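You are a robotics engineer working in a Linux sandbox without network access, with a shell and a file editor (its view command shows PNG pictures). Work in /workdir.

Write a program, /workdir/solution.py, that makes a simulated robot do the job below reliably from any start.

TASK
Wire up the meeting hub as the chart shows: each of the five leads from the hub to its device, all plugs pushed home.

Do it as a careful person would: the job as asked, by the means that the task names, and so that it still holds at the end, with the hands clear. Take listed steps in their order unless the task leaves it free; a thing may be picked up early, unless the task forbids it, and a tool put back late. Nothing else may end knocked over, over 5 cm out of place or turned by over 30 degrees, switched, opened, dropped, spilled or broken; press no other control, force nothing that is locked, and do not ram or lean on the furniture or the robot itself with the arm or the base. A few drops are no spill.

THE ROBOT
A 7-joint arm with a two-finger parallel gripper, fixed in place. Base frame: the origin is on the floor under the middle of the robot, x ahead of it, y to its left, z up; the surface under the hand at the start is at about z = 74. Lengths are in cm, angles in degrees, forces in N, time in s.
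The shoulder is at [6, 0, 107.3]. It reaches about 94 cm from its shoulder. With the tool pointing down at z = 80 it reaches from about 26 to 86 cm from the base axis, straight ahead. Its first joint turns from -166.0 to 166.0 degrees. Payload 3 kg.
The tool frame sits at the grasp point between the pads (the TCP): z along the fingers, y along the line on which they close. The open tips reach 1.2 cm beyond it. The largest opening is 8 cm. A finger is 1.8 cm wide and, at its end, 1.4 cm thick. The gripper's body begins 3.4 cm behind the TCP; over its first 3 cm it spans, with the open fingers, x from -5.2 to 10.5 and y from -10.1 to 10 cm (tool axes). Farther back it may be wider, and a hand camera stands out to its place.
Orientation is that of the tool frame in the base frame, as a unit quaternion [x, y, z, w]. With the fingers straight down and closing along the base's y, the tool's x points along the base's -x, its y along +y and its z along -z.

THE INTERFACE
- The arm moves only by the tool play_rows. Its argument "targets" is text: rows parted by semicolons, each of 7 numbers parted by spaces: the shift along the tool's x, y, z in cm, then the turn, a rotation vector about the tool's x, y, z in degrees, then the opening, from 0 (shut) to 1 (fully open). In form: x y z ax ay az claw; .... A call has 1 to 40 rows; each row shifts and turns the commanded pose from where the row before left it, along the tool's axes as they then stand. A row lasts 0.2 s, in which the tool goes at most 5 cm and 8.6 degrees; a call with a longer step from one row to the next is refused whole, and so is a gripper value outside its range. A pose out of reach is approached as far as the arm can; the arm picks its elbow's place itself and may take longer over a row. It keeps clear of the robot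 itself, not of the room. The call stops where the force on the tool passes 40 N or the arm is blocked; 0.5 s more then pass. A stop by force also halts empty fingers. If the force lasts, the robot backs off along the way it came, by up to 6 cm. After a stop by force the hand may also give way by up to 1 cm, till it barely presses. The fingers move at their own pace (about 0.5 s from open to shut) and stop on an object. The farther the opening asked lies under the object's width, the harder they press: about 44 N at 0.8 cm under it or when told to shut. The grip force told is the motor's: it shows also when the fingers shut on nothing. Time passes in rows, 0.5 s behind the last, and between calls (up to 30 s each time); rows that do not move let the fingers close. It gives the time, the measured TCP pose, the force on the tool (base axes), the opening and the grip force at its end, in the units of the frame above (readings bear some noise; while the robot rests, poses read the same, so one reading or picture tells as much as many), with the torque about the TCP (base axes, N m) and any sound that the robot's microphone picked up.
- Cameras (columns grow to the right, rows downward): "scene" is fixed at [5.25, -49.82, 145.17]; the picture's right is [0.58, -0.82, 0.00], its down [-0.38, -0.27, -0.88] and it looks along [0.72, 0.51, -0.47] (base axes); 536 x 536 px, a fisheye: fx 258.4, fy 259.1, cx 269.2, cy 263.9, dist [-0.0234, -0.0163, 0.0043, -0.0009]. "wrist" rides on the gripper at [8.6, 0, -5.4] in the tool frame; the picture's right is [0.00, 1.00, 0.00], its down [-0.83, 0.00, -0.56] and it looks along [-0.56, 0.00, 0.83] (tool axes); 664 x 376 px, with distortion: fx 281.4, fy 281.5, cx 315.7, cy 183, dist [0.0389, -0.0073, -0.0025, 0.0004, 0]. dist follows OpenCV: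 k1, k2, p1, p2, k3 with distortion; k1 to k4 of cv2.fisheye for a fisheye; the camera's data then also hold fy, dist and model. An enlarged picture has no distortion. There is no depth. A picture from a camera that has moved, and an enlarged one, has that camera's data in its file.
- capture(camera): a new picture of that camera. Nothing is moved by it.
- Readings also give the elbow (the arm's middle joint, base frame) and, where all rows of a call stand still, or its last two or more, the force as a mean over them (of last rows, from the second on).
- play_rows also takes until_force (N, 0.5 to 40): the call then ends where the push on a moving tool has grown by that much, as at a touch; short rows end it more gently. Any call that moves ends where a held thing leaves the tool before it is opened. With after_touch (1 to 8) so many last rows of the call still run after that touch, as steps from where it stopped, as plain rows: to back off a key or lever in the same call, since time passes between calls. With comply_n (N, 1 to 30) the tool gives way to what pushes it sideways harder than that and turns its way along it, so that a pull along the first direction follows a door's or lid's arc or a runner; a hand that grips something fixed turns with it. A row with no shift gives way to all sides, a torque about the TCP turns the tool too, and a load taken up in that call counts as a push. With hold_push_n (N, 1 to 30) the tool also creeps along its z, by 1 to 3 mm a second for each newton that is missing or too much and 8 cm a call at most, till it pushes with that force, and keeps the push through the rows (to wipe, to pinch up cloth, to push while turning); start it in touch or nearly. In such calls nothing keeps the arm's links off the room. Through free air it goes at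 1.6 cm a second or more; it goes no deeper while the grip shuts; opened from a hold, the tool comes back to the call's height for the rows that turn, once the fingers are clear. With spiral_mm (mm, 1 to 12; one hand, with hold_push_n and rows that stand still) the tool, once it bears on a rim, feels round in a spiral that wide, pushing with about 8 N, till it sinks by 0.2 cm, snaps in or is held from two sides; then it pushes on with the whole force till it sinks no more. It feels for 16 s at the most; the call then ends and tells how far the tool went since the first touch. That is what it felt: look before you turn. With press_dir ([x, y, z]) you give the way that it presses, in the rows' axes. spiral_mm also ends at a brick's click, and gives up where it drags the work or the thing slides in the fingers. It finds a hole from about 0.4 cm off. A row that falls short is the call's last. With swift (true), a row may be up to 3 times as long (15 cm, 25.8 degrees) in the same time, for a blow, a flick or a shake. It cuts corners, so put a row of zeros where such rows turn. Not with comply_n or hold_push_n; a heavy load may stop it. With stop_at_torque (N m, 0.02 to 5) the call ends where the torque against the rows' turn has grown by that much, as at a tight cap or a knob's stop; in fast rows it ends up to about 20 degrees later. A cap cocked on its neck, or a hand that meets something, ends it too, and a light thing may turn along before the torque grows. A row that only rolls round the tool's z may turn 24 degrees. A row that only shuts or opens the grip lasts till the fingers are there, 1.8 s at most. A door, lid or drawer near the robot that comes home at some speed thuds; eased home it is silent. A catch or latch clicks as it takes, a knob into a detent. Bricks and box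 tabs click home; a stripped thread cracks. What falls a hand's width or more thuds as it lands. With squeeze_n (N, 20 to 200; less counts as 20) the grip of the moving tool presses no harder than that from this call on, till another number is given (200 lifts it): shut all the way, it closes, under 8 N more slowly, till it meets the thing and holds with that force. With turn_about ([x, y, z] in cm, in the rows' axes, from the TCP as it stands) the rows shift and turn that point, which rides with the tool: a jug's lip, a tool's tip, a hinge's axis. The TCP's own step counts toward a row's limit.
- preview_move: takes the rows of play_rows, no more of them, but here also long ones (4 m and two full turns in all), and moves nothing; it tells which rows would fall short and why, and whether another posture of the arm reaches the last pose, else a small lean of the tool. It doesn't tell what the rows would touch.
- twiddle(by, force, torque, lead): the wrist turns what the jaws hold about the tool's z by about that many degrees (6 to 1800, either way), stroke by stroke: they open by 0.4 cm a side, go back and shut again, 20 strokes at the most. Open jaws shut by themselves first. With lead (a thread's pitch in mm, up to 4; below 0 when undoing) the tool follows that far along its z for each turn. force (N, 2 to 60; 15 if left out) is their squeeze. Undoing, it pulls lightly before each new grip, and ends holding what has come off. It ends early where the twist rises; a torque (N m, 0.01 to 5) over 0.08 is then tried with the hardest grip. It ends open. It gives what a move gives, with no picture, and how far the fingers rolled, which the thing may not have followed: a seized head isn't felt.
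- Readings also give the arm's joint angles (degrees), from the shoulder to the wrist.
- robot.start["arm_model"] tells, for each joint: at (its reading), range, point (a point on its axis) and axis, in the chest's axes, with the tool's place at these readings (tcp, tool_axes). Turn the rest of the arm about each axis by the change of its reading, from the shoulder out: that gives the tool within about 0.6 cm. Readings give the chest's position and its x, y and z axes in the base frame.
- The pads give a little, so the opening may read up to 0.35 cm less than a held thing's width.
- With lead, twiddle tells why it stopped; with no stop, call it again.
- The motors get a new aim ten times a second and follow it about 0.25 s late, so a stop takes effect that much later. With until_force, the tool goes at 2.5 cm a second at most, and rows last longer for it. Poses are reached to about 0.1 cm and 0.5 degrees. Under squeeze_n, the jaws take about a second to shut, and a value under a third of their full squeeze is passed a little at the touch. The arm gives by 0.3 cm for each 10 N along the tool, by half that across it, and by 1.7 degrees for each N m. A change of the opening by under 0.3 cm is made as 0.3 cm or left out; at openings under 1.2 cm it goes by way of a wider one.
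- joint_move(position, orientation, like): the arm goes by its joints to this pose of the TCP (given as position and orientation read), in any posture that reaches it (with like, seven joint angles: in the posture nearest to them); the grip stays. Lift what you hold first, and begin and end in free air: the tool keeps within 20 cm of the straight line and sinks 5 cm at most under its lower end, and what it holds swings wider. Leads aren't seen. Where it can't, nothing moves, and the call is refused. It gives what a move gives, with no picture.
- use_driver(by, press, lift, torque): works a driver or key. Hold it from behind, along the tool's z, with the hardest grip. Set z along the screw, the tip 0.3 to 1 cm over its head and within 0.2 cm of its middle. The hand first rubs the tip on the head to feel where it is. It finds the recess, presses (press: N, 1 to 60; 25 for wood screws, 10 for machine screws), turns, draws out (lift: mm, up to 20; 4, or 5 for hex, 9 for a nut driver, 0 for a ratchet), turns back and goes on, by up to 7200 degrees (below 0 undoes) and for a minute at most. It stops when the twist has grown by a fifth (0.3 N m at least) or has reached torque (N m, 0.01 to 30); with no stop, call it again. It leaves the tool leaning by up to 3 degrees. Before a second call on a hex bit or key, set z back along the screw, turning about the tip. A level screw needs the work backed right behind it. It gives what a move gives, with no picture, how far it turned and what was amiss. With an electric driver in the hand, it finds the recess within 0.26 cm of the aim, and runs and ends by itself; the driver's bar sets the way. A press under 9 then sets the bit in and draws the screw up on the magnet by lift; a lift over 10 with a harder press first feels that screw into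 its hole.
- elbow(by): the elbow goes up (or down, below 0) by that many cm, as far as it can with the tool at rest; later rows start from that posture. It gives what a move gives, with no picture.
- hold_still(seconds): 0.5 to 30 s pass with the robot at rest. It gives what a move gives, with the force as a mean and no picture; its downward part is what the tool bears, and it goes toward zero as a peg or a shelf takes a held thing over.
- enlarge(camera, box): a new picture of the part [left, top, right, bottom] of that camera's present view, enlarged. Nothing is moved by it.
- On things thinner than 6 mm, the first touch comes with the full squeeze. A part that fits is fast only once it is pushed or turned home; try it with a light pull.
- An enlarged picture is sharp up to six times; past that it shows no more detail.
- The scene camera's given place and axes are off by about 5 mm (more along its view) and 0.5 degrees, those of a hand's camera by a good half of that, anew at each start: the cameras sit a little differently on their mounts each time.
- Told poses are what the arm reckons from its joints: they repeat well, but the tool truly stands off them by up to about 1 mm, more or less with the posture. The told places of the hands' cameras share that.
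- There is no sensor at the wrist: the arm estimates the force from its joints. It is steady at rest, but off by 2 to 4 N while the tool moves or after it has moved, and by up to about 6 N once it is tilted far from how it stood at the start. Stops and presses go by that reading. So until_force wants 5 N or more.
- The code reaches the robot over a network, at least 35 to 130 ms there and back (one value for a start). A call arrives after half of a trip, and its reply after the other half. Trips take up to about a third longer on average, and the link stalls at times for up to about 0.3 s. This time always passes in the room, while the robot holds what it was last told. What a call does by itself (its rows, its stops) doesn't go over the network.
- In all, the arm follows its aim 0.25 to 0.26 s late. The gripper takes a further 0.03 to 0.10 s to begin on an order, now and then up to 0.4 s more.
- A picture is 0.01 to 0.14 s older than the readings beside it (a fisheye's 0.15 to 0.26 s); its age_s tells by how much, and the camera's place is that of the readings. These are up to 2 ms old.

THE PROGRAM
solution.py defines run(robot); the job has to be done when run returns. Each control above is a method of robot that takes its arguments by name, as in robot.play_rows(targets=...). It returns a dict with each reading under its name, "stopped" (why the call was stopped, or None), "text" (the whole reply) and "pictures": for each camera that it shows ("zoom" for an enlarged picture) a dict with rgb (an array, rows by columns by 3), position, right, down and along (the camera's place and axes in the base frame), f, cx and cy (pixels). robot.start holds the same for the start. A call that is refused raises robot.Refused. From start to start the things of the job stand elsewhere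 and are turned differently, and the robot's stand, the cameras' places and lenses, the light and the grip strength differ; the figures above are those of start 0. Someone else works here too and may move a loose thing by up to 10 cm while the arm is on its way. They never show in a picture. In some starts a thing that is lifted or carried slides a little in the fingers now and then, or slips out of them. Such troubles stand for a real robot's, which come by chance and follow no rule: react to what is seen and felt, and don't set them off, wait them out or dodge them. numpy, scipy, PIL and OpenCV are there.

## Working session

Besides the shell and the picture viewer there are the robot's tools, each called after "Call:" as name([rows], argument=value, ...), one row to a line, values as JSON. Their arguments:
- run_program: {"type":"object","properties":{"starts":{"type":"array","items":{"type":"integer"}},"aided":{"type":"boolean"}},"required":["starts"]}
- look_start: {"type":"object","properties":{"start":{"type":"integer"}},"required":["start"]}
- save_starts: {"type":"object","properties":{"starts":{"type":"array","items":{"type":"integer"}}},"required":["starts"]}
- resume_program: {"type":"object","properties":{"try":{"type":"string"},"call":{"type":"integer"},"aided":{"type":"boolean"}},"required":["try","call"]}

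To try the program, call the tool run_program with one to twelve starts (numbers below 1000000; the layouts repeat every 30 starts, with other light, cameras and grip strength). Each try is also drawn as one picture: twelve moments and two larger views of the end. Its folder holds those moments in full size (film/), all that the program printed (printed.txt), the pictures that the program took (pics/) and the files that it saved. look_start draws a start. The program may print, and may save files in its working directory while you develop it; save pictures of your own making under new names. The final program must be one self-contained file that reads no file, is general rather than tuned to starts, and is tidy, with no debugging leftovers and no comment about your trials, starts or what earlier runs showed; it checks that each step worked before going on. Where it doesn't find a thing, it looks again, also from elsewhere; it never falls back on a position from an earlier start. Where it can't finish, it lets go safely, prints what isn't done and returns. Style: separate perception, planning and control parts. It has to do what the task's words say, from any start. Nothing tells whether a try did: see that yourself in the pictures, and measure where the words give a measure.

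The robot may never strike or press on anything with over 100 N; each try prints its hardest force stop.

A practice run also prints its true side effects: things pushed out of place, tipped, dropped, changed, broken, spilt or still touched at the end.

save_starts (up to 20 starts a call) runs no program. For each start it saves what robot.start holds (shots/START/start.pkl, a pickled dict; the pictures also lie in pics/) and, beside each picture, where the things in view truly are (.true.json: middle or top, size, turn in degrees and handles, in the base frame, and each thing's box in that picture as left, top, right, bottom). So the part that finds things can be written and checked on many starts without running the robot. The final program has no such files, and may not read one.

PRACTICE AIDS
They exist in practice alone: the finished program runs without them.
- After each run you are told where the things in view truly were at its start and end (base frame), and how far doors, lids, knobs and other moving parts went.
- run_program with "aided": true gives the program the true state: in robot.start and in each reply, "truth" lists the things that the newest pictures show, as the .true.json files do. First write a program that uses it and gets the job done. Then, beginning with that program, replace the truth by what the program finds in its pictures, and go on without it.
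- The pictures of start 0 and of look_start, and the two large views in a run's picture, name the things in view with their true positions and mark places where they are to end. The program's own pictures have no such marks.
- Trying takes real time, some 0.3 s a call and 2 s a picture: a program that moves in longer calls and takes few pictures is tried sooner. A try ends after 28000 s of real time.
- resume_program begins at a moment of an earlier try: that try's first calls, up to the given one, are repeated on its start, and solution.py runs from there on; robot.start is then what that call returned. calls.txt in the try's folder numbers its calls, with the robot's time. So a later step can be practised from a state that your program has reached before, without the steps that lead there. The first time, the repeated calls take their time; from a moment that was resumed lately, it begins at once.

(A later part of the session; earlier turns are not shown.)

```bash
cd /workdir && ls && wc -l src/*.py dev/*.py && cat build.sh && cat src/a_head.py && cat src/f_control.py
```

```text
build.sh
dev
pics
runs
shots
solution.py
src
start0
tmp
   184 src/a_head.py
   177 src/b_sockets.py
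    80 src/c_chart.py
   259 src/d_leads.py
   305 src/e_plan.py
   138 src/f_control.py
   445 src/g_job.py
    47 dev/ba0.py
    49 dev/base.py
    29 dev/e1.py
    31 dev/e2.py
    57 dev/e3.py
    11 dev/e4.py
    58 dev/e5.py
    10 dev/ed.py
   120 dev/edit1.py
   515 dev/edit2.py
    23 dev/geo.py
    18 dev/held.py
    32 dev/lib.py
    21 dev/m1.py
    10 dev/m2.py
    15 dev/mont.py
     7 dev/show.py
    12 dev/t1.py
    16 dev/t10.py
     3 dev/t11.py
    17 dev/t2.py
    40 dev/t3.py
    28 dev/t4.py
    26 dev/t5.py
    11 dev/t6.py
    17 dev/t7.py
    18 dev/t8.py
    19 dev/t9.py
    37 dev/tail.py
  2885 total
#!/bin/sh
cd /workdir && cat src/*.py dev/tail.py > solution.py && echo "$1" >> solution.py && python -m py_compile solution.py && rm -rf __pycache__
"""Wire up the meeting hub as its chart shows.

Lengths are in cm, angles in degrees, forces in N. Once the row of sockets has been found, all
poses are in the bench frame: x into the sockets (0 on their faces), y to the left, z up from
the table top.

Parts: geometry, perception, planning, control, and the job that ties them together.
"""
from collections import Counter
from dataclasses import dataclass, field, replace
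from itertools import product

import cv2
import numpy as np
from scipy import ndimage, sparse
from scipy.optimize import least_squares, linear_sum_assignment, minimize
from scipy.sparse.csgraph import connected_components, dijkstra
from scipy.spatial import ConvexHull
from scipy.spatial.transform import Rotation


@dataclass(frozen=True)
class PlugKind:
    width: float
    height: float
    tip: float          # length of the metal tip
    hole: tuple         # width and height of the socket's hole


JACK = PlugKind(1.2, 1.2, 1.4, (0.47, 0.47))
USB = PlugKind(1.7, 1.0, 0.9, (1.32, 0.57))
NETWORK = PlugKind(1.5, 1.3, 1.3, (1.29, 0.90))
LEADS = {"red": JACK, "orange": JACK, "green": JACK, "white": USB, "yellow": NETWORK}
COLOURS = list(LEADS)

BODY_LENGTH = 3.0       # a plug's moulded body
SLEEVE_LENGTH = 1.0     # the cone between body and cord
CORD_WIDTH = 0.45
PLATE = (2.8, 2.0)      # the light plate round a socket
SOCKET_HEIGHT = 3.2     # above the table
TABLE_Z = 74.0          # in the base frame, roughly

X, Y, Z = np.eye(3)


class Trouble(Exception):
    """A step did not work."""


# ======================================================================================
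# Geometry
# ======================================================================================

def turn(axis, degrees):
    return Rotation.from_rotvec(np.radians(degrees) * np.asarray(axis, float)).as_matrix()


def direction(heading):
    return turn(Z, heading) @ X


def heading_of(vector):
    return float(np.degrees(np.arctan2(vector[1], vector[0])))


def wrapped(degrees):
    return (degrees + 180.0) % 360.0 - 180.0


def hand_axes(heading, lean):
    """Tool axes with the fingers down, tipped forward by `lean`, the camera behind them."""
    return turn(Z, heading) @ turn(Y, -lean) @ np.diag([-1.0, 1.0, -1.0])


@dataclass(frozen=True)
class Pose:
    at: np.ndarray = field(default_factory=lambda: np.zeros(3))
    axes: np.ndarray = field(default_factory=lambda: np.eye(3))

    def __matmul__(self, other):
        return Pose(self.place(other.at), self.axes @ other.axes)

    def inverse(self):
        return Pose(-self.axes.T @ self.at, self.axes.T)

    def place(self, points):
        """Points given in this pose's own axes, in its parent frame."""
        return np.asarray(points, float) @ self.axes.T + self.at

    def local(self, points):
        return (np.asarray(points, float) - self.at) @ self.axes

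    def shifted(self, by):
        return Pose(self.at + np.asarray(by, float), self.axes)

    def toward(self, other, share):
        spin = Rotation.from_matrix(self.axes.T @ other.axes).as_rotvec()
        return Pose(self.at + share * (other.at - self.at),
                    self.axes @ Rotation.from_rotvec(share * spin).as_matrix())

    @property
    def heading(self):
        return heading_of(self.axes[:, 0])


def small_pose(numbers):
    """A pose from three shifts and a rotation vector in degrees."""
    return Pose(np.array(numbers[:3], float),
                Rotation.from_rotvec(numbers[3:6], degrees=True).as_matrix())


@dataclass
class View:
    """A picture with its camera; the camera's axes are right, down and along."""
    rgb: np.ndarray
    camera: Pose
    focal: np.ndarray
    centre: np.ndarray
    distortion: np.ndarray

    @staticmethod
    def of(picture):
        axes = np.array([picture["right"], picture["down"], picture["along"]], float).T
        return View(np.asarray(picture["rgb"]),
                    Pose(np.array(picture["position"], float),
                         Rotation.from_matrix(axes).as_matrix()),
                    np.array([picture["f"], picture.get("fy", picture["f"])], float),
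                    np.array([picture["cx"], picture["cy"]], float) - 0.5,
                    np.array(picture.get("dist", np.zeros(5)), float))

    @property
    def grey(self):
        return self.rgb.astype(np.float32).mean(axis=2)

    def project(self, points):
        """Pixels of points; those beside or behind the camera land far outside the picture."""
        q = self.camera.local(points)
        depth = np.maximum(q[..., 2], 1e-3)
        x, y = np.clip(q[..., 0] / depth, -1.8, 1.8), np.clip(q[..., 1] / depth, -1.8, 1.8)
        k1, k2, p1, p2, k3 = self.distortion
        r2 = x * x + y * y
        gain = 1 + r2 * (k1 + r2 * (k2 + r2 * k3))
        bent = np.stack([x * gain + 2 * p1 * x * y + p2 * (r2 + 2 * x * x),
                         y * gain + 2 * p2 * x * y + p1 * (r2 + 2 * y * y)], axis=-1)
        return np.where(q[..., 2:] > 1e-3, bent * self.focal + self.centre, -1e4)

    def sees(self, points, margin=2):
        pixels, size = self.project(points), np.array(self.rgb.shape[1::-1])
        return np.all((pixels >= margin) & (pixels <= size - 1 - margin), axis=-1)

    def rays(self, pixels):
        matrix = np.array([[self.focal[0], 0, self.centre[0]], [0, self.focal[1], self.centre[1]],
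                           [0, 0, 1]])
        flat = cv2.undistortPoints(np.asarray(pixels, float).reshape(-1, 1, 2), matrix,
                                   self.distortion).reshape(-1, 2)
        return np.column_stack([flat, np.ones(len(flat))]) @ self.camera.axes.T

    def hit(self, pixels, point, normal):
        """Where the pixels' rays meet a plane."""
        rays = self.rays(pixels)
        reach = (np.asarray(point) - self.camera.at) @ normal / (rays @ normal)
        return self.camera.at + rays * reach[:, None]

    def sample(self, image, points):
        """Values of an image of this view at a two-dimensional array of points."""
        return sample_pixels(image, self.project(points))


def sample_pixels(image, pixels):
    pixels = pixels.astype(np.float32)
    return cv2.remap(image, pixels[..., 0], pixels[..., 1], cv2.INTER_LINEAR,
                     borderMode=cv2.BORDER_REPLICATE)


def patch(centre, right, down, size, step):
    """A grid of points on a rectangle, laid out like a picture's pixels."""
    across, along = (np.arange(-s / 2 + step / 2, s / 2, step) for s in size)
    return centre + across[None, :, None] * right + along[:, None, None] * down


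def rectangle(centre, right, down, size):
    signs = np.array([[-1, -1], [1, -1], [1, 1], [-1, 1]]) * np.array(size) / 2
    return centre + signs[:, :1] * right + signs[:, 1:] * down


# ======================================================================================
# Control
# ======================================================================================

class Arm:
    """Moves the robot and takes its pictures, in the bench frame."""

    FULL_OPENING = 8.0
    ROW_TURN = 7.5
    ROWS_A_CALL = 40
    CORD_PULL = 12

    def __init__(self, robot):
        self.robot = robot
        self.reading = robot.start
        self.bench = Pose()             # the bench frame in the base frame
        self.mount = Pose()             # the true camera in the told camera's axes
        self.aim = self.pose            # the commanded pose
        self.opening = self.width       # the commanded opening
        self.sounds = []
        self.lens = View.of(robot.start["pictures"]["wrist"])
        self.told_camera = self.pose.inverse() @ self.lens.camera

    @property
    def pose(self):
        return self.bench.inverse() @ Pose(
            np.array(self.reading["position"], float),
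            Rotation.from_quat(self.reading["orientation"]).as_matrix())

    @property
    def width(self):
        return float(self.reading["gripper_width"])

    @property
    def force(self):
        return np.array(self.reading["wrist_force"], float) @ self.bench.axes

    @property
    def camera_on_tool(self):
        return self.told_camera @ self.mount

    def move_bench(self, pose):
        """Make `pose`, given in the present bench frame, the new bench frame."""
        self.bench, self.aim = self.bench @ pose, pose.inverse() @ self.aim

    def look(self, at=None):
        """A picture from the hand camera; enlarged on the points `at` if there are any."""
        if at is None:
            picture = self._call("capture", camera="wrist")["pictures"]["wrist"]
        else:
            pixels = replace(self.lens, camera=self.pose @ self.camera_on_tool).project(at)
            size = np.array(self.lens.rgb.shape[1::-1])
            low = np.clip(pixels.min(axis=0), 0, size - 40)
            high = np.clip(pixels.max(axis=0), low + 40, size)
            picture = self._call("enlarge", camera="wrist",
                                 box=[int(v) for v in (*low, *high)])["pictures"]["zoom"]
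        view = View.of(picture)
        return replace(view, camera=self.bench.inverse() @ view.camera @ self.mount)

    def _rows(self, way, step, turn_step=ROW_TURN):
        rows, pose = [], self.aim
        for goal in way:
            spin = Rotation.from_matrix(pose.axes.T @ goal.axes).as_rotvec(degrees=True)
            count = max(1, int(np.ceil(max(np.linalg.norm(goal.at - pose.at) / step,
                                           np.linalg.norm(spin) / turn_step))))
            shift = (goal.at - pose.at) / count
            for _ in range(count):
                rows.append([*(shift @ pose.axes), *(spin / count)])
                pose = pose @ small_pose(rows[-1])
        return rows, pose

    def _text(self, rows):
        claw = float(np.clip(self.opening / self.FULL_OPENING, 0, 1))
        return "; ".join(" ".join(f"{v:.4f}" for v in (*row, claw)) for row in rows)

    def _call(self, control, **arguments):
        try:
            return getattr(self.robot, control)(**arguments)
        except self.robot.Refused as refusal:
            raise Trouble(f"{control} was refused: {refusal}") from refusal

    def _drive(self, control, **arguments):
        self.reading = self._call(control, **arguments)
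        self.sounds += [line for line in self.reading["text"].splitlines()
                        if line.startswith("heard")]

    def play(self, way, step=4.0, rest=0, **options):
        """Go through poses, `step` cm a row, then `rest` rows. Tells why it stopped, or None."""
        rows, end = self._rows(way, step)
        rows += [[0.0] * 6] * rest
        for first in range(0, len(rows), self.ROWS_A_CALL):
            self._drive("play_rows", targets=self._text(rows[first:first + self.ROWS_A_CALL]),
                        **options)
            if self.reading["stopped"]:
                self.aim = self.pose
                return self.reading["stopped"]
        self.aim = end
        return None

    def move(self, *way, step=4.0, rest=1, **options):
        """Go through poses in free air; raises Trouble if the last one isn't reached."""
        stopped = self.play(way, step, rest, **options)
        if stopped or np.linalg.norm(self.pose.at - way[-1].at) > 0.8:
            self.aim = self.pose
            raise Trouble(stopped.split(";")[0] if stopped else "a pose was not reached")

    def can_reach(self, *way):
        rows, _ = self._rows(way, step=400.0, turn_step=180.0)
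        return "would fall short" not in self._call("preview_move", targets=self._text(rows))["text"]

    def travel(self, goal, **options):
        """Go to a pose from carrying height or above, round the devices."""
        self.move(*way_past_row(self.aim, goal), **options)
        self.raise_elbow()

    def carry(self, goal):
        """Travel with a plug, slowly enough to stop when its cord catches."""
        self.travel(goal, until_force=self.CORD_PULL)

    def raise_elbow(self):
        """Keep to one posture, since the told poses of different postures don't agree."""
        if abs(np.prod(np.sin(np.radians(self.reading["joint angles"][1:3])))) > 0.2:
            self._drive("elbow", by=15)

    def settle(self, goal):
        """Go to a pose nearby and take out what the servos leave."""
        self.move(goal, step=1.5)
        for _ in range(2):
            miss = goal.at - self.pose.at
            if np.linalg.norm(miss) < 0.07:
                break
            self.move(self.aim.shifted(0.8 * miss))

    def grip(self, opening, **options):
        self.opening = opening
        self.play([], rest=3, **options)
```

```bash
cd /workdir && cat src/g_job.py
```

```text
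# ======================================================================================
# The job
# ======================================================================================

class Job:
    MOST_ROUNDS = 60
    HOME_GAP = 0.3      # a plug that has not snapped in stands out by more

    def __init__(self, robot):
        self.arm = Arm(robot)
        self.sockets = []
        self.setbacks = Counter()       # for each socket, all failed attempts
        self.stalls = Counter()         # and those since its plug was last laid elsewhere
        self.doubtful = set()           # sockets that a failed attempt may have left a plug in
        self.holding = None             # the grasp by which something is in the fingers
        self.table_z = 0.0              # where the fingers last felt the table

    # ---- getting to know the bench

    def find_row(self):
        """Look round from above till all sockets are seen; sets the bench frame."""
        arm, plates = self.arm, []
        first = np.clip(heading_of(arm.pose.at), 0, 50)
        for radius, height, lean in ((44, 28, 12), (36, 30, 18), (50, 30, 5)):
            for heading in first + np.array([0, -35, 35, -70, 70]):
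                ahead, left = direction(heading), direction(heading + 90)
                arm.move(Pose(radius * ahead + (TABLE_Z + height) * Z, hand_axes(heading, lean)))
                for side in (-35, 0, 35):
                    middle = (radius + 22) * ahead + side * left + (TABLE_Z + SOCKET_HEIGHT) * Z
                    plates += find_plates(arm.look(rectangle(middle, ahead, left, (32, 44))),
                                          TABLE_Z)
                row = line_up(plates)
                if len(row) == 2 * len(LEADS):
                    return self.set_bench(row)
        raise Trouble("the ten sockets were not found")

    def set_bench(self, plates):
        places = np.array([p.at for p in plates])
        bench = Pose(places.mean(axis=0) - SOCKET_HEIGHT * Z, row_axes(places, plates[0].heading))
        self.arm.move_bench(bench)
        return [Pose(bench.local(place)) for place in places]

    def calibrate(self, hub):
        """Learn how the camera sits on the hand by seeing the hub's plates from many sides."""
        arm, sightings, middle = self.arm, [], np.mean([p.at for p in hub], axis=0)
        for aside, *stance in ((0, 40, 10, 0, 0), (0, 32, 10, 0, 55), (14, 30, 5, 0, 0),
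                               (0, 23, 20, -33, 0), (0, 20, 25, 0, 0), (0, 23, 20, 33, 0),
                               (-14, 30, 5, 0, 0), (0, 32, 10, 0, -55)):
            try:
                arm.travel(viewpoint(arm.camera_on_tool, middle + aside * Y, *stance))
            except Trouble:
                continue
            view = arm.look(rectangle(middle, Y, Z, (24, 5)))
            plates = [measure_plate(view, guess, 1.3) for guess in hub]
            sightings += [(view.camera, i, view.camera.local(plate.at))
                          for i, plate in enumerate(plates) if plate]
        if len(sightings) < 3 * len(hub):
            raise Trouble("the hub's sockets could not be measured")
        arm.mount, miss = calibrate_mount(sightings, [p.at for p in hub])
        note('mount', len(sightings), arm.mount.at.round(2), Rotation.from_matrix(arm.mount.axes).as_rotvec(degrees=True).round(2), round(miss, 3))

    def study_socket(self, guess, on_hub):
        arm = self.arm
        for lean, heading in ((18, 0), (8, 15), (8, -15)):
            arm.travel(viewpoint(arm.camera_on_tool, guess.at, 21, lean, heading))
            view = arm.look(rectangle(guess.at + 0.6 * Z, Y, Z, (7.5, 5.5)))
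            plate = measure_plate(view, guess, 1.3)
            label = socket_label(view, plate) if plate else None
            if label is not None:
                return Socket(plate, hole_kind(view, plate), label, on_hub)
        raise Trouble("a socket could not be made out")

    def study_sockets(self):
        row = self.find_row()
        hub = hub_among(row)
        self.calibrate([row[i] for i in hub])
        self.sockets = [self.study_socket(plate, i in hub) for i, plate in enumerate(row)]
        for socket, plate in zip(self.sockets, self.set_bench([s.plate for s in self.sockets])):
            socket.plate = plate
        note('bench', self.arm.bench.at.round(2), round(self.arm.bench.heading, 2), np.ptp([s.plate.at for s in self.sockets], axis=0).round(2))

    def read_chart(self):
        """Give each socket its lead, by the words at the two ends of the chart's lines."""
        arm = self.arm
        groups = [[s for s in self.sockets if s.on_hub == on_hub] for on_hub in (True, False)]
        words = [{colour: [] for colour in COLOURS} for _ in groups]
        middle = np.mean([s.plate.at[1] for s in groups[0]])
        for aside, height in ((0, 33), (14, 33), (-14, 33), (7, 27), (-7, 27), (28, 33), (-28, 33)):
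            arm.travel(Pose(np.array([-12, middle + aside, height]), hand_axes(0, 28)))
            region = patch(np.array([14, middle + aside, 13]), -Y, -Z, (90, 32), 0.1)
            lines = chart_lines(arm.look(), region)
            if not lines:
                continue
            ends = np.concatenate(list(lines.values()))
            view = arm.look(np.vstack([ends + 14 * Y + 3 * Z, ends - 14 * Y - 3 * Z]))
            for colour, line in chart_lines(view, region).items():
                for seen, readings in zip(words, chart_labels(view, *line)):
                    seen[colour] += readings
            leads = [match_labels(seen, group) for seen, group in zip(words, groups)]
            note('chart', len(lines), [l and ''.join(c[0] for c in l) for l in leads])
            if all(leads):
                for socket, colour in zip(sum(groups, []), sum(leads, [])):
                    socket.colour = colour
                return
        raise Trouble("the chart could not be read")

    # ---- looking at the leads

    def go_to_first(self, poses):
        """Travel to the first of some poses that the arm reaches."""
        for pose in poses:
            if self.arm.can_reach(*way_past_row(self.arm.aim, pose)):
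                return self.arm.travel(pose)
        raise Trouble("a place is out of reach")

    def survey(self, shift=0.0):
        """Map the table from a line of stations along the row."""
        arm = self.arm
        left, right = self.sockets[0].plate.at[1], self.sockets[-1].plate.at[1]
        table = TableMap(right - 22, left + 22)
        stations = np.linspace(right + 3, left + 1, 5) + shift
        arm.opening = Arm.FULL_OPENING
        for y in stations if arm.pose.at[1] < 0 else stations[::-1]:
            self.go_to_first(lookouts(arm.camera_on_tool, np.array([-10, y, 0]), 33, -12))
            table.add(arm.look())
        return table

    def look_closely(self, table, end):
        """Look straight down on an end, and bring the map and the end up to date."""
        arm, middle = self.arm, np.array([min(end.place[0] - 1, -6), end.place[1], 0])
        self.go_to_first(lookouts(arm.camera_on_tool, middle + 11 * X, 37, -16))
        table.add(arm.look(rectangle(middle, X, Y, (15, 26))), overrule=True)
        near = [p for p in find_plugs(table, end.socket.colour, slack=0.25)
                if np.linalg.norm(p.at - end.place) < 3 and p.at[0] < -1.9]
        if near:
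            plug = min(near, key=lambda p: np.linalg.norm(p.at - end.place))
            return LooseEnd(end.socket, plug.at, plug)
        return LooseEnd(end.socket, end.place)

    def gap_at(self, socket):
        """How far the plug stands out of a socket; None if there is none."""
        arm, seat = self.arm, socket.seat
        for aside in (0, 3):
            self.go_to_first(lookouts(arm.camera_on_tool, seat.at + [9, aside, 0], 33, -16))
            gap = gap_of_seated_plug(arm.look(rectangle(seat.at, X, Y, (8, 7))), socket.colour, seat)
            if gap is not None:
                return gap
        return None

    # ---- taking and letting go

    def can_take(self, grasp):
        way = way_past_row(self.arm.aim, at_height(grasp.pose, CARRY_HEIGHT))
        return self.arm.can_reach(*way, grasp.pose, *way_out(grasp.pose, grasp.slide_back))

    def choose_grasp(self, table, end, holds):
        """The best grasp within reach, or None."""
        grasps = plug_grasps(table, end, holds)
        best_of_each = [next(g for g in grasps if g.hold == hold) for hold in
                        dict.fromkeys(g.hold for g in grasps)]
        grasp = next((g for g in best_of_each + grasps[1:12] if self.can_take(g)), None)
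        note('grasp', len(grasps), grasp and '%.1f open %.1f gap %.1f back %d %s' % (grasp.cost, grasp.opening, grasp.gap, grasp.slide_back, grasp.hold))
        return grasp

    def lower_fingers(self, grasp):
        """Bring the open fingers down; unless they are to stay above it, till they feel the
        table."""
        arm = self.arm
        goal = grasp.pose.shifted(self.table_z * Z)
        arm.move(goal.shifted(1.7 * Z), step=2.0)
        arm.play([goal.shifted(0.4 * Z)], step=0.5, rest=1, until_force=7)
        if arm.pose.at[2] > goal.at[2] + 0.75:
            raise Trouble("the fingers came down on something")
        if grasp.gap:
            arm.play([goal], step=0.25, rest=1, until_force=7)
        elif arm.play([goal.shifted(-0.7 * Z)], step=0.2, until_force=6):
            self.table_z = float(np.clip(arm.pose.at[2] - grasp.pose.at[2] - 0.05, -0.4, 0.3))
        arm.aim = at_height(goal, arm.pose.at[2])

    def take(self, grasp, width, squeeze=200):
        """Lower the fingers round something and close them on it."""
        arm = self.arm
        arm.opening = grasp.opening
        arm.travel(at_height(grasp.pose, CARRY_HEIGHT))
        self.lower_fingers(grasp)
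        arm.grip(0, squeeze_n=squeeze)
        note('grip', arm.width, (arm.pose.at - grasp.pose.at).round(2), arm.force.round(1), arm.reading['joint angles'])
        if not width - 0.23 < arm.width < width + 0.1:
            raise Trouble(f"the fingers closed to {arm.width} cm, not on what was meant")
        self.holding = grasp

    def pick_plug(self, end, grasp):
        """Take a plug and lift it. Gives its expected pose in the tool frame."""
        arm = self.arm
        self.take(grasp, end.socket.kind.width)
        ahead = (end.plug.at - arm.pose.at) @ end.plug.axes[:, 0]
        above = arm.pose.at[2] - self.table_z - finger_height(grasp.hold.lean)
        held = replace(grasp.hold, setback=ahead + BODY_LENGTH / 2).plug_in_tool(end.socket.kind)
        arm.move(*way_out(arm.aim, grasp.slide_back), step=1.0, until_force=arm.CORD_PULL)
        return held @ Pose(-above * Z)

    def rise(self):
        """Go up to carrying height, and away from the sockets."""
        arm = self.arm
        if arm.pose.at[2] < CARRY_HEIGHT - 0.5:
            clear = arm.aim.shifted(1.8 * Z)
            arm.play([clear, at_height(clear_of_row(clear, 1.0), CARRY_HEIGHT + 1)], step=1.5, rest=1)

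    def let_go(self):
        """Open the fingers a little and rise."""
        arm = self.arm
        arm.aim = arm.pose
        arm.grip(max(arm.width + 0.9, 1.5))
        self.holding = None
        self.rise()

    def put_down(self, table, colour):
        """Lay the plug in the fingers on free table; if its cord catches, as near as it gets."""
        arm, hold = self.arm, self.holding.hold
        arm.aim = arm.pose
        if arm.pose.at[2] > self.holding.pose.at[2] + 0.8:
            above = Pose(free_spot(table, colour, arm.pose.at) + CARRY_HEIGHT * Z,
                         hand_axes(0, hold.lean))
            arm.play([at_height(clear_of_row(arm.aim, 2.5), CARRY_HEIGHT), above], rest=1,
                     until_force=arm.CORD_PULL)
            arm.play([at_height(arm.pose, self.holding.pose.at[2] + self.table_z)], step=0.5,
                     until_force=7)
        self.let_go()

    # ---- plugging in

    def measure_held(self, socket, held):
        """Where the plug now sits in the fingers. The hand tips down between two pictures, to
        see it against two backgrounds."""
        arm, views = self.arm, []
        round_plug = held.place(2.0 * plug_corners(socket.kind))
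        views.append(arm.look(arm.pose.place(round_plug)))
        arm.carry(Pose(arm.aim.at - 2 * X, hand_axes(0, 0)))
        views.append(arm.look(arm.pose.place(round_plug)))
        if arm.width < socket.kind.width - 0.4:
            raise Trouble("the plug slipped out of the fingers")
        found = find_held_plug([replace(view, camera=arm.camera_on_tool) for view in views],
                               socket.colour, held)
        if found is None:
            raise Trouble("the plug is not seen as it should sit in the fingers")
        note('held', held.local(found.at).round(2), Rotation.from_matrix(held.axes.T @ found.axes).as_rotvec(degrees=True).round(1), arm.width)
        if abs(lean_for(found) - self.holding.hold.lean) > 10:
            raise Trouble("the plug sits askew in the fingers")
        return found

    def measure_seat(self, socket, held):
        """Bring the plug beside a socket and measure the socket from there."""
        arm = self.arm
        taken = [s.plate.at[1] - socket.plate.at[1] for s in self.sockets if s.filled]
        side = -np.sign(min(taken, key=abs, default=1.0))
        for aside in (5.8 * side, -5.8 * side):
            arm.carry(tool_pose_to_seat(socket.seat, held).shifted([-4.5, aside, 3.5]))
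            plate = measure_plate(arm.look(rectangle(socket.plate.at, Y, Z, (5, 4))),
                                  socket.plate, 0.7, depth_doubt=0.1)
            note('plate', plate and (plate.at - socket.plate.at).round(2), arm.reading['joint angles'])
            if plate:
                return replace(socket, plate=plate).seat
        return socket.seat

    def enter(self, socket, home):
        """Bring the tip into the hole; if it meets the rim, feel round for the hole."""
        arm, tip = self.arm, socket.kind.tip
        before = home.shifted(-(tip + 0.6) * X)
        arm.move(before.shifted([-1, 0, 3]), before.shifted(-0.5 * X), until_force=arm.CORD_PULL)
        arm.settle(before)
        arm.sounds.clear()
        stopped = arm.play([arm.aim.shifted((tip + 0.6) * X)], step=0.3, until_force=8)
        note('in', (arm.pose.at - home.at).round(2), arm.force.round(1), arm.sounds)
        if stopped and home.at[0] - arm.pose.at[0] > (tip + 0.5) / 2:
            arm.play([], rest=2, hold_push_n=12, spiral_mm=4,
                     press_dir=list(map(float, X @ arm.aim.axes)))
            arm.aim = arm.pose
            note('spiral', (arm.pose.at - home.at).round(2), arm.force.round(1), [l for l in arm.reading['text'].splitlines() if 'sank' in l or 'felt' in l or 'spiral' in l])

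    def push(self):
        """Push on in ever smaller steps till the plug snaps in. Tells whether it did."""
        arm = self.arm
        for _ in range(9):
            push = -arm.force[0]
            if push > 30 or (arm.sounds and push > 12):
                break
            if arm.play([arm.aim.shifted(np.clip((33 - push) / 45, 0.12, 0.45) * X)], step=0.25,
                        rest=1):
                break
            note('push', arm.pose.at[0].round(2), arm.force.round(1), arm.sounds)
        arm.play([arm.aim.shifted(-0.8 * (arm.aim.at[0] - arm.pose.at[0]) * X)], rest=1)
        return any("snap" in sound for sound in arm.sounds)

    def plug_in(self, table, end):
        """Take an end's plug and push it home. False if there is no way to take it."""
        arm, socket = self.arm, end.socket
        grasp = self.choose_grasp(table, end, socket.holds)
        if grasp is None:
            return False
        held = self.pick_plug(end, grasp)
        for _ in range(3):
            seat = self.measure_seat(socket, held)
            held = self.measure_held(socket, held)
            home = tool_pose_to_seat(seat, held)
            if not socket.on_hub and intrusion(home) > seat.at[0] + BODY_LENGTH / 2:
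                raise Trouble("the plug is held too short for this socket")
            self.doubtful.add(socket)
            self.enter(socket, home)
            if self.push():
                self.doubtful.discard(socket)
                socket.filled = True
                self.let_go()
                return True
            arm.move(arm.pose.shifted(-3.5 * X), step=0.5)
            self.rise()
        raise Trouble("the plug did not go home")

    def press_home(self, socket, gap):
        """Take a plug that stands out of its socket and push it home."""
        held = socket.holds[0].plug_in_tool(socket.kind)
        pose = tool_pose_to_seat(socket.seat, held).shifted(-gap * X)
        self.take(Grasp(pose, socket.kind.width + 1.1, gap=SOCKET_HEIGHT), socket.kind.width)
        self.arm.sounds.clear()
        self.push()
        self.let_go()

    def check(self, socket):
        """See whether a socket's plug is home; one that stands out is pushed in."""
        gap = self.gap_at(socket)
        if gap is not None and gap > self.HOME_GAP:
            self.press_home(socket, gap)
            gap = self.gap_at(socket)
        socket.filled = gap is not None and gap <= self.HOME_GAP
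        if gap is None or socket.filled:
            self.doubtful.discard(socket)

    # ---- freeing a plug that can't be taken as it lies

    def move_plug(self, table, end):
        """Take a plug in any way and lay it on free table. False if there is no way."""
        grasp = self.choose_grasp(table, end, MOVING_HOLDS)
        if grasp is None:
            return False
        self.pick_plug(end, grasp)
        self.put_down(table, end.socket.colour)
        return True

    def drag_clear(self, table, end):
        """Pinch the cord behind a plug and draw the plug onto free table. False if the cord
        can't be pinched."""
        arm, colour = self.arm, end.socket.colour
        anchors = [s.seat.at for s in self.sockets if s.colour == colour and s.filled]
        way = Cord(table, colour).way_from(end.place)
        for pinch, length, toward_end in cord_pinches(table, colour, way, bool(anchors))[:12]:
            goal = drag_goal(table, end, pinch, length, toward_end, anchors)
            if goal and self.can_take(pinch):
                note('drag', length, pinch.pose.at.round(1), round(toward_end), goal.at.round(1), round(wrapped(goal.heading + 180)))
                self.take(pinch, CORD_WIDTH, squeeze=20)
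                arm.move(arm.aim.shifted(1.3 * Z), goal.shifted(1.3 * Z), step=0.5,
                         until_force=arm.CORD_PULL)
                arm.play([goal.shifted(0.3 * Z)], step=0.5, until_force=7)
                self.let_go()
                return True
        return False

    # ---- the order of things

    def next_end(self, table):
        """The loose end that is easiest to deal with now."""
        def effort(end):
            grasps = plug_grasps(table, end, end.socket.holds)
            return ((grasps[0].cost if grasps else 6.0) + 2.5 * self.setbacks[end.socket]
                    + abs(end.place[1] - end.socket.plate.at[1]) / 50)

        return min(loose_ends(table, self.sockets), key=effort, default=None)

    def work_on(self, table, end):
        """Plug an end in, or else free it. After two failures, begin with another way."""
        socket, ways = end.socket, [self.plug_in, self.move_plug, self.drag_clear]
        first = max(self.stalls[socket] - 1, 0) % len(ways)
        try:
            end = self.look_closely(table, end)
            note('END', end.socket, end.place.round(1), end.plug and round(end.plug.heading), first)
            if not any(way(table, end) for way in ways[first:] + ways[:first]):
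                raise Trouble("neither its plug nor its cord can be taken")
            self.stalls[socket] = 0
        except Trouble as trouble:
            print(f"Trouble with {socket}: {trouble}")
            note('TROUBLE', trouble)
            self.setbacks[socket] += 1
            self.stalls[socket] += 1
            if self.holding and self.holding.hold and self.arm.width > CORD_WIDTH:
                self.put_down(table, socket.colour)
            else:
                self.let_go()

    def play_round(self):
        """Deal with one loose end. Tells whether all plugs were seen to be home."""
        last_look = all(s.filled for s in self.sockets)
        for socket in self.sockets:
            if last_look or socket in self.doubtful:
                self.check(socket)
        if all(s.filled for s in self.sockets):
            return last_look
        for shift in (0, 8, -8):
            table = self.survey(shift)
            end = self.next_end(table)
            if end:
                self.work_on(table, end)
                return False
        self.doubtful = set(self.sockets)
        raise Trouble("no loose end is in sight")

    def wire_up(self):
        for _ in range(self.MOST_ROUNDS):
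            try:
                if self.play_round():
                    return
            except Trouble as trouble:
                print(f"Trouble: {trouble}")
                note('TROUBLE', trouble)
                self.let_go()

    def stand_clear(self):
        arm = self.arm
        arm.aim = arm.pose
        arm.play([at_height(clear_of_row(arm.aim, 3.0), max(arm.aim.at[2], ROW_HEIGHT + 5))], rest=1)


def run(robot):
    job = Job(robot)
    try:
        job.study_sockets()
        job.read_chart()
        job.wire_up()
        job.stand_clear()
    except Trouble as trouble:
        print(f"Stopped: {trouble}")
    undone = [str(socket) for socket in job.sockets if not socket.filled]
    if not any(socket.colour for socket in job.sockets):
        print("Not done: no lead is plugged in.")
    else:
        print(f"Not done: {', '.join(undone)}." if undone else "All ten plugs are home.")
```

```bash
cd /workdir && cat src/e_plan.py
```

```text
# ======================================================================================
# Planning
# ======================================================================================

ROW_HEIGHT = 23.0       # no device is taller
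CARRY_HEIGHT = 7.0      # of the TCP; clears plugs that lie about or sit in their sockets
FINGER_REACH = 1.2      # beyond the TCP
PAD_HALF_WIDTH = 0.9
FINGER_THICKNESS = 1.4
LEAD_LENGTH = 48.0
HAND_OUTLINE = mirrored(np.array([          # in the tool frame
    [-0.9, 3.0, 1.2], [0.9, 3.0, 1.2], [-2.2, 10.1, -3.4], [2.2, 10.1, -3.4], [-3, 10.1, -10],
    [3, 10.1, -10], [-5.2, 1.7, -4.6], [-5.2, 1.7, -8.3], [9.5, 2.5, -5.0], [11, 2.5, -9],
    [-4.5, 4.5, -12], [4.5, 4.5, -12], [-4.5, 4.5, -20], [4.5, 4.5, -20]]))


@dataclass(frozen=True)
class Hold:
    """A way to have a plug in the fingers."""
    lean: float             # of the hand, with the plug level
    setback: float          # of the TCP behind the front of the plug's body
    cost: float = 0.0

    def plug_in_tool(self, kind):
        tool = Pose(finger_height(self.lean) * Z, hand_axes(0, self.lean))
        return tool.inverse() @ Pose(np.array([self.setback - BODY_LENGTH / 2, 0, kind.height / 2]))


# The hand may stand over the low hub, but has to keep before a device.
HUB_HOLDS = (Hold(15, 2.1), Hold(15, 2.4, 0.3), Hold(15, 1.7, 0.4), Hold(28, 2.85, 0.8),
             Hold(28, 2.2, 0.8))
DEVICE_HOLDS = (Hold(28, 2.85), Hold(28, 3.05, 0.3))
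MOVING_HOLDS = (Hold(0, 1.5), Hold(0, 0.6, 0.3), Hold(0, 2.4, 0.3), Hold(20, 1.2, 0.6))


@dataclass(eq=False)
class Socket:
    plate: Pose
    kind: PlugKind
    label: np.ndarray
    on_hub: bool
    colour: str = ""        # of the lead that the chart gives it
    filled: bool = False

    @property
    def holds(self):
        return HUB_HOLDS if self.on_hub else DEVICE_HOLDS

    @property
    def seat(self):
        """The pose of a plug that is home."""
        return self.plate.shifted(self.plate.axes @ [-BODY_LENGTH / 2, 0, 0])

    def __str__(self):
        return f"the {self.colour} lead at {'the hub' if self.on_hub else 'its device'}"


@dataclass
class LooseEnd:
    socket: Socket          # where it belongs
    place: np.ndarray
    plug: Pose = None       # None where the plug is hidden


@dataclass
class Grasp:
    pose: Pose
    opening: float
    cost: float = 0.0
    gap: float = 0.0            # between the fingers and the table; 0 is a light touch
    slide_back: float = 0.0     # how far to draw a plug back before it is lifted
    hold: Hold = None


def hub_among(plates):
    """The numbers of the plates that stand closest together, one for each lead."""
    count = len(LEADS)
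    first = min(range(len(plates) - count + 1),
                key=lambda i: np.linalg.norm(plates[i].at - plates[i + count - 1].at))
    return range(first, first + count)


def match_labels(words, sockets):
    """The lead for each socket, or None if the words seen for the leads leave a doubt."""
    scores = np.full((len(COLOURS), len(sockets)), -9.0)
    for i, colour in enumerate(COLOURS):
        fitting = [j for j, socket in enumerate(sockets) if socket.kind == LEADS[colour]]
        if len(fitting) == 1:
            scores[i, fitting] = 1.0
        elif words[colour]:
            likeness = np.array(words[colour]) @ np.array([sockets[j].label for j in fitting]).T
            scores[i, fitting] = likeness[np.argmax(likeness.max(axis=1))]
    leads, places = linear_sum_assignment(-scores)
    chosen, next_best = scores[leads, places], np.sort(scores, axis=1)[:, -2]
    if np.all((chosen > 0.8) & (chosen > next_best + 0.03)):
        return [COLOURS[i] for i in np.argsort(places)]
    return None


def viewpoint(camera_on_tool, target, distance, lean, heading=0.0, roll=0.0):
    """A tool pose from which the camera sees `target`, rolled about the line of sight."""
    axes = hand_axes(heading, lean)
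    sight = axes @ camera_on_tool.axes @ turn(X, -6) @ Z
    axes = turn(sight, roll) @ axes
    return Pose(target - distance * sight - axes @ camera_on_tool.at, axes)


def lookouts(camera_on_tool, target, distance, lean):
    """Tool poses that see `target` from above, the steepest first; the later ones need less
    reach."""
    return [viewpoint(camera_on_tool, target, distance, lean + more, heading)
            for more, heading in ((0, 0), (8, 0), (16, 10), (24, 20), (32, 25))]


def intrusion(pose):
    """How far the hand reaches past the sockets' faces, at heights where devices may stand."""
    points = pose.place(HAND_OUTLINE)
    return points[points[:, 2] < ROW_HEIGHT, 0].max(initial=-np.inf)


def way_past_row(start, goal):
    """Waypoints to `goal` that keep the hand off the devices."""
    worst = max(intrusion(start.toward(goal, share)) for share in np.linspace(0.05, 0.95, 19))
    if worst < max(-1.5, min(intrusion(start), intrusion(goal), -0.3)):
        return [goal]
    back = -(worst + 2.0) * X
    return [start.shifted(back), goal.shifted(back), goal]


def loose_ends(table, sockets):
    """The ends of the leads that still lie on the table; of two, the left gets the left socket."""
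    ends = []
    for colour in COLOURS:
        own = [s for s in sockets if s.colour == colour]
        empty, seats = [s for s in own if not s.filled], [s.seat.at for s in own if s.filled]
        if not empty:
            continue
        plugs = [p for p in find_plugs(table, colour, slack=0.7)
                 if not any(p.at[0] > -4 and abs(p.at[1] - seat[1]) < 2 for seat in seats)]
        found = [(p.at, p) for p in plugs[:len(empty)]]
        if len(found) < len(empty):
            tips = [tip for tip in Cord(table, colour).ends()
                    if tip[0] > -3 or table.read(table.table, [tip - 2 * X, tip + 2 * X]).all()]
            for place in seats + [place for place, _ in found]:
                tips = sorted(tips, key=lambda tip: np.linalg.norm(tip[:2] - place[:2]))[1:]
            found += [(tip, None) for tip in sorted(tips, key=lambda tip: -tip[0])]
        found = sorted(found[:len(empty)], key=lambda end: -end[0][1])
        if len(found) == 1:
            empty.sort(key=lambda s: abs(s.plate.at[1] - found[0][0][1]))
        ends += [LooseEnd(socket, *end) for socket, end in zip(empty, found)]
    return ends


def finger_height(lean):
    """The TCP's height at which the fingers touch the table."""
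    lean = np.radians(lean)
    return FINGER_REACH * np.cos(lean) + PAD_HALF_WIDTH * abs(np.sin(lean))


def finger_span(lean):
    """From where to where, ahead of the TCP, the fingers are as low as a plug."""
    sin, cos = np.sin(np.radians(lean)), np.cos(np.radians(lean))
    return (FINGER_REACH * sin - PAD_HALF_WIDTH * cos - 1.1 * sin / cos,
            FINGER_REACH * sin + PAD_HALF_WIDTH * cos)


def cords_across(table, plug, colour):
    """Places along a plug, from the middle of its body, where cords lie over it."""
    along, across = np.moveaxis(plug.local(table.points)[..., :2], -1, 0)
    side, near = LEADS[colour].width / 2, np.abs(along - 0.7) < 2.3
    places = along[table.others(colour) & near & (np.abs(across) < side)]
    own = [along[table.leads[colour] & near & (np.abs(sign * across - side - 0.55) < 0.2)]
           for sign in (1, -1)]
    if min(map(len, own)) > 5:
        middle, slant = np.mean([own[0].mean(), own[1].mean()]), abs(own[0].mean() - own[1].mean())
        places = np.r_[places, middle + (slant / 4 + CORD_WIDTH / 2) * np.linspace(-1, 1, 40)]
    return places


def plug_grasps(table, end, holds):
    """Ways to take an end's plug by one of some holds, the best first."""
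    if end.plug is None:
        return []
    plug, colour, width = end.plug, end.socket.colour, end.socket.kind.width
    own, others = table.leads[colour], table.others(colour)
    in_line = np.abs(plug.local(table.points)[..., 1]) < width / 2 + 0.3
    cords = np.float32(others | (own & ~in_line))
    bodies = np.float32(morphed(own | others, cv2.MORPH_OPEN, 5) & ~in_line)
    lying_over = cords_across(table, plug, colour)
    covered, grasps = len(lying_over) > 8, []
    for hold, twist, (margin, tightness) in product(holds, (0, -8, 8, -16, 16, -24, 24),
                                                    ((0.8, 0.0), (0.55, 0.1), (0.35, 0.5))):
        rear, front = finger_span(hold.lean)
        along, heading = BODY_LENGTH / 2 - hold.setback, wrapped(plug.heading + twist)
        if np.sum((lying_over > along + rear - 0.1) & (lying_over < along + front + 0.1)) > 4:
            continue
        foot = Pose(plug.place([along, 0, 0]) * [1, 1, 0], turn(Z, heading))
        half = (width / 2 + margin) / np.cos(np.radians(twist)) + abs(twist) / 45
        swept = foot.place(mirrored(area((rear - 0.2, front + 0.2),
                                         (width / 2, half + FINGER_THICKNESS + 0.15))))
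        gap = CORD_WIDTH if table.read(cords, swept).sum() > 2 else 0.0
        pose = Pose(foot.at + Z * (finger_height(hold.lean) + gap), hand_axes(heading, hold.lean))
        if abs(heading) < 115 and intrusion(pose) < -0.5 and table.read(bodies, swept).sum() < 2:
            cost = (hold.cost + abs(twist) / 16 + tightness + 2.0 * (gap > 0) + 1.0 * covered
                    + max(abs(heading) - 60, 0) / 40)
            grasps.append(Grasp(pose, 2 * half, cost, gap, 7.0 if covered else 2.0, hold))
    return sorted(grasps, key=lambda grasp: grasp.cost)


def at_height(pose, height):
    return Pose(np.r_[pose.at[:2], height], pose.axes)


def clear_of_row(pose, room=0.5):
    return pose.shifted(-max(intrusion(pose) + room, 0) * X)


def way_out(pose, slide_back):
    """Waypoints that draw a held plug out from whatever lies near its tip, and lift it."""
    drawn = clear_of_row(pose.shifted(0.25 * Z + slide_back * direction(pose.heading)))
    return [drawn, at_height(drawn, CARRY_HEIGHT)]


def clearance_map(table, colours):
    """For each cell, how far it is to the given leads and to the table's edge."""
    taken = np.any([table.leads[colour] for colour in colours], axis=0) | ~table.table
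    return cv2.distanceTransform(np.uint8(~taken), cv2.DIST_L2, 3) * table.STEP


def room_for_plug(clearance, table, place, heading):
    """How much free table there would be round a plug."""
    return table.read(clearance, place + np.outer([-1.5, 0, 1.5], direction(heading))).min()


def free_spot(table, colour, near):
    """A place near `near` where a plug that points at the sockets is easy to take again."""
    clearance = clearance_map(table, [c for c in COLOURS if c != colour])
    spots = area((-13, -7), (near[1] - 8, near[1] + 8), 1.0)
    return max(spots, key=lambda spot: min(room_for_plug(clearance, table, spot, 0), 3.0)
               - 0.05 * np.linalg.norm(spot[:2] - near[:2]))


def cord_pinches(table, colour, way, anchored):
    """Ways to pinch a cord near the start of `way`, the best first. Each comes with the length
    of lead before it and the heading in which that part leaves the fingers."""
    own, others = table.leads[colour], table.others(colour)
    run = np.r_[0, np.cumsum(np.linalg.norm(np.diff(way, axis=0), axis=1))]
    pinches = []
    for length in np.arange(3.7, min(run[-1] - (10 if anchored else 1.5), 26), 0.5):
        strand = np.column_stack([np.interp(length + np.linspace(-2, 2, 21), run, way[:, k])
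                                  for k in (0, 1)] + [np.zeros(21)])
        toward_end = heading_of(strand[6] - strand[14])
        if table.read(own, strand[7:14]).mean() < 0.7:
            continue
        for twist in (0, -20, 20, -40, 40):
            heading = (toward_end + twist + 90) % 180 - 90
            half = 0.75 + abs(twist) / 45
            pose = Pose(strand[10] + Z * finger_height(0), hand_axes(heading, 0))
            swept = Pose(strand[10], turn(Z, heading)).place(mirrored(
                area((-1.1, 1.1), (0, half + FINGER_THICKNESS + 0.15))))
            off_strand = np.linalg.norm(swept[:, None] - strand, axis=2).min(axis=1) > 0.5
            if (intrusion(pose) < -0.6 and table.read(others, swept).sum() < 2
                    and table.read(own, swept[off_strand]).sum() < 2):
                cost = length / 4 + abs(twist) / 20 + abs(heading) / 90
                pinches.append((Grasp(pose, 2 * half, cost), length, toward_end))
    return sorted(pinches, key=lambda pinch: pinch[0].cost)


def drag_goal(table, end, pinch, length, toward_end, anchors):
    """Where to take a pinched cord so that its plug trails out onto free table, pointing at the
    sockets. `anchors` are the places where the lead is already plugged in."""
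    clearance = clearance_map(table, [c for c in COLOURS if c != end.socket.colour])
    in_gap = end.place[0] > -2.5
    start, best = end.place * [1, 1, 0], (np.inf, None)
    for heading in range(-20, 21, 10) if in_gap else range(-90, 91, 15):
        turning = np.clip(wrapped(heading - toward_end), -100, 100)
        hand = np.clip(wrapped(pinch.pose.heading + 180) + turning, -100, 100)
        for travel in np.arange(10.0 if in_gap else 5.0, 17.0):
            plug = start - travel * direction(heading)
            goal = Pose(plug - length * direction(heading) + Z * pinch.pose.at[2],
                        hand_axes(hand, 0))
            if intrusion(goal) > -1.5 or any(
                    np.linalg.norm(goal.at - a) > LEAD_LENGTH - length - 5 for a in anchors):
                continue
            cost = (2 * max(3 - room_for_plug(clearance, table, plug, heading), 0) + travel / 6
                    + abs(heading) / 40 + abs(turning) / 60 + max(plug[0] + 7, 0)
                    + max(-22 - goal.at[0], 0)
                    + np.linalg.norm(plug[:2] - end.socket.plate.at[:2]) / 20)
            best = min(best, (cost, goal), key=lambda option: option[0])
    return best[1]


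def lean_for(held):
    """The hand's lean at which a plug is level; `held` is its pose in the tool frame."""
    return float(np.degrees(np.arctan2(held.axes[2, 0], -held.axes[0, 0])))


def tool_pose_to_seat(socket_seat, held):
    """The tool pose that brings a plug to its seat. The pads keep it square, so only the lean
    is left to choose."""
    axes = socket_seat.axes @ hand_axes(0, lean_for(held))
    tip = np.array([BODY_LENGTH / 2, 0, 0])
    return Pose(socket_seat.place(tip) - axes @ held.place(tip), axes)
```

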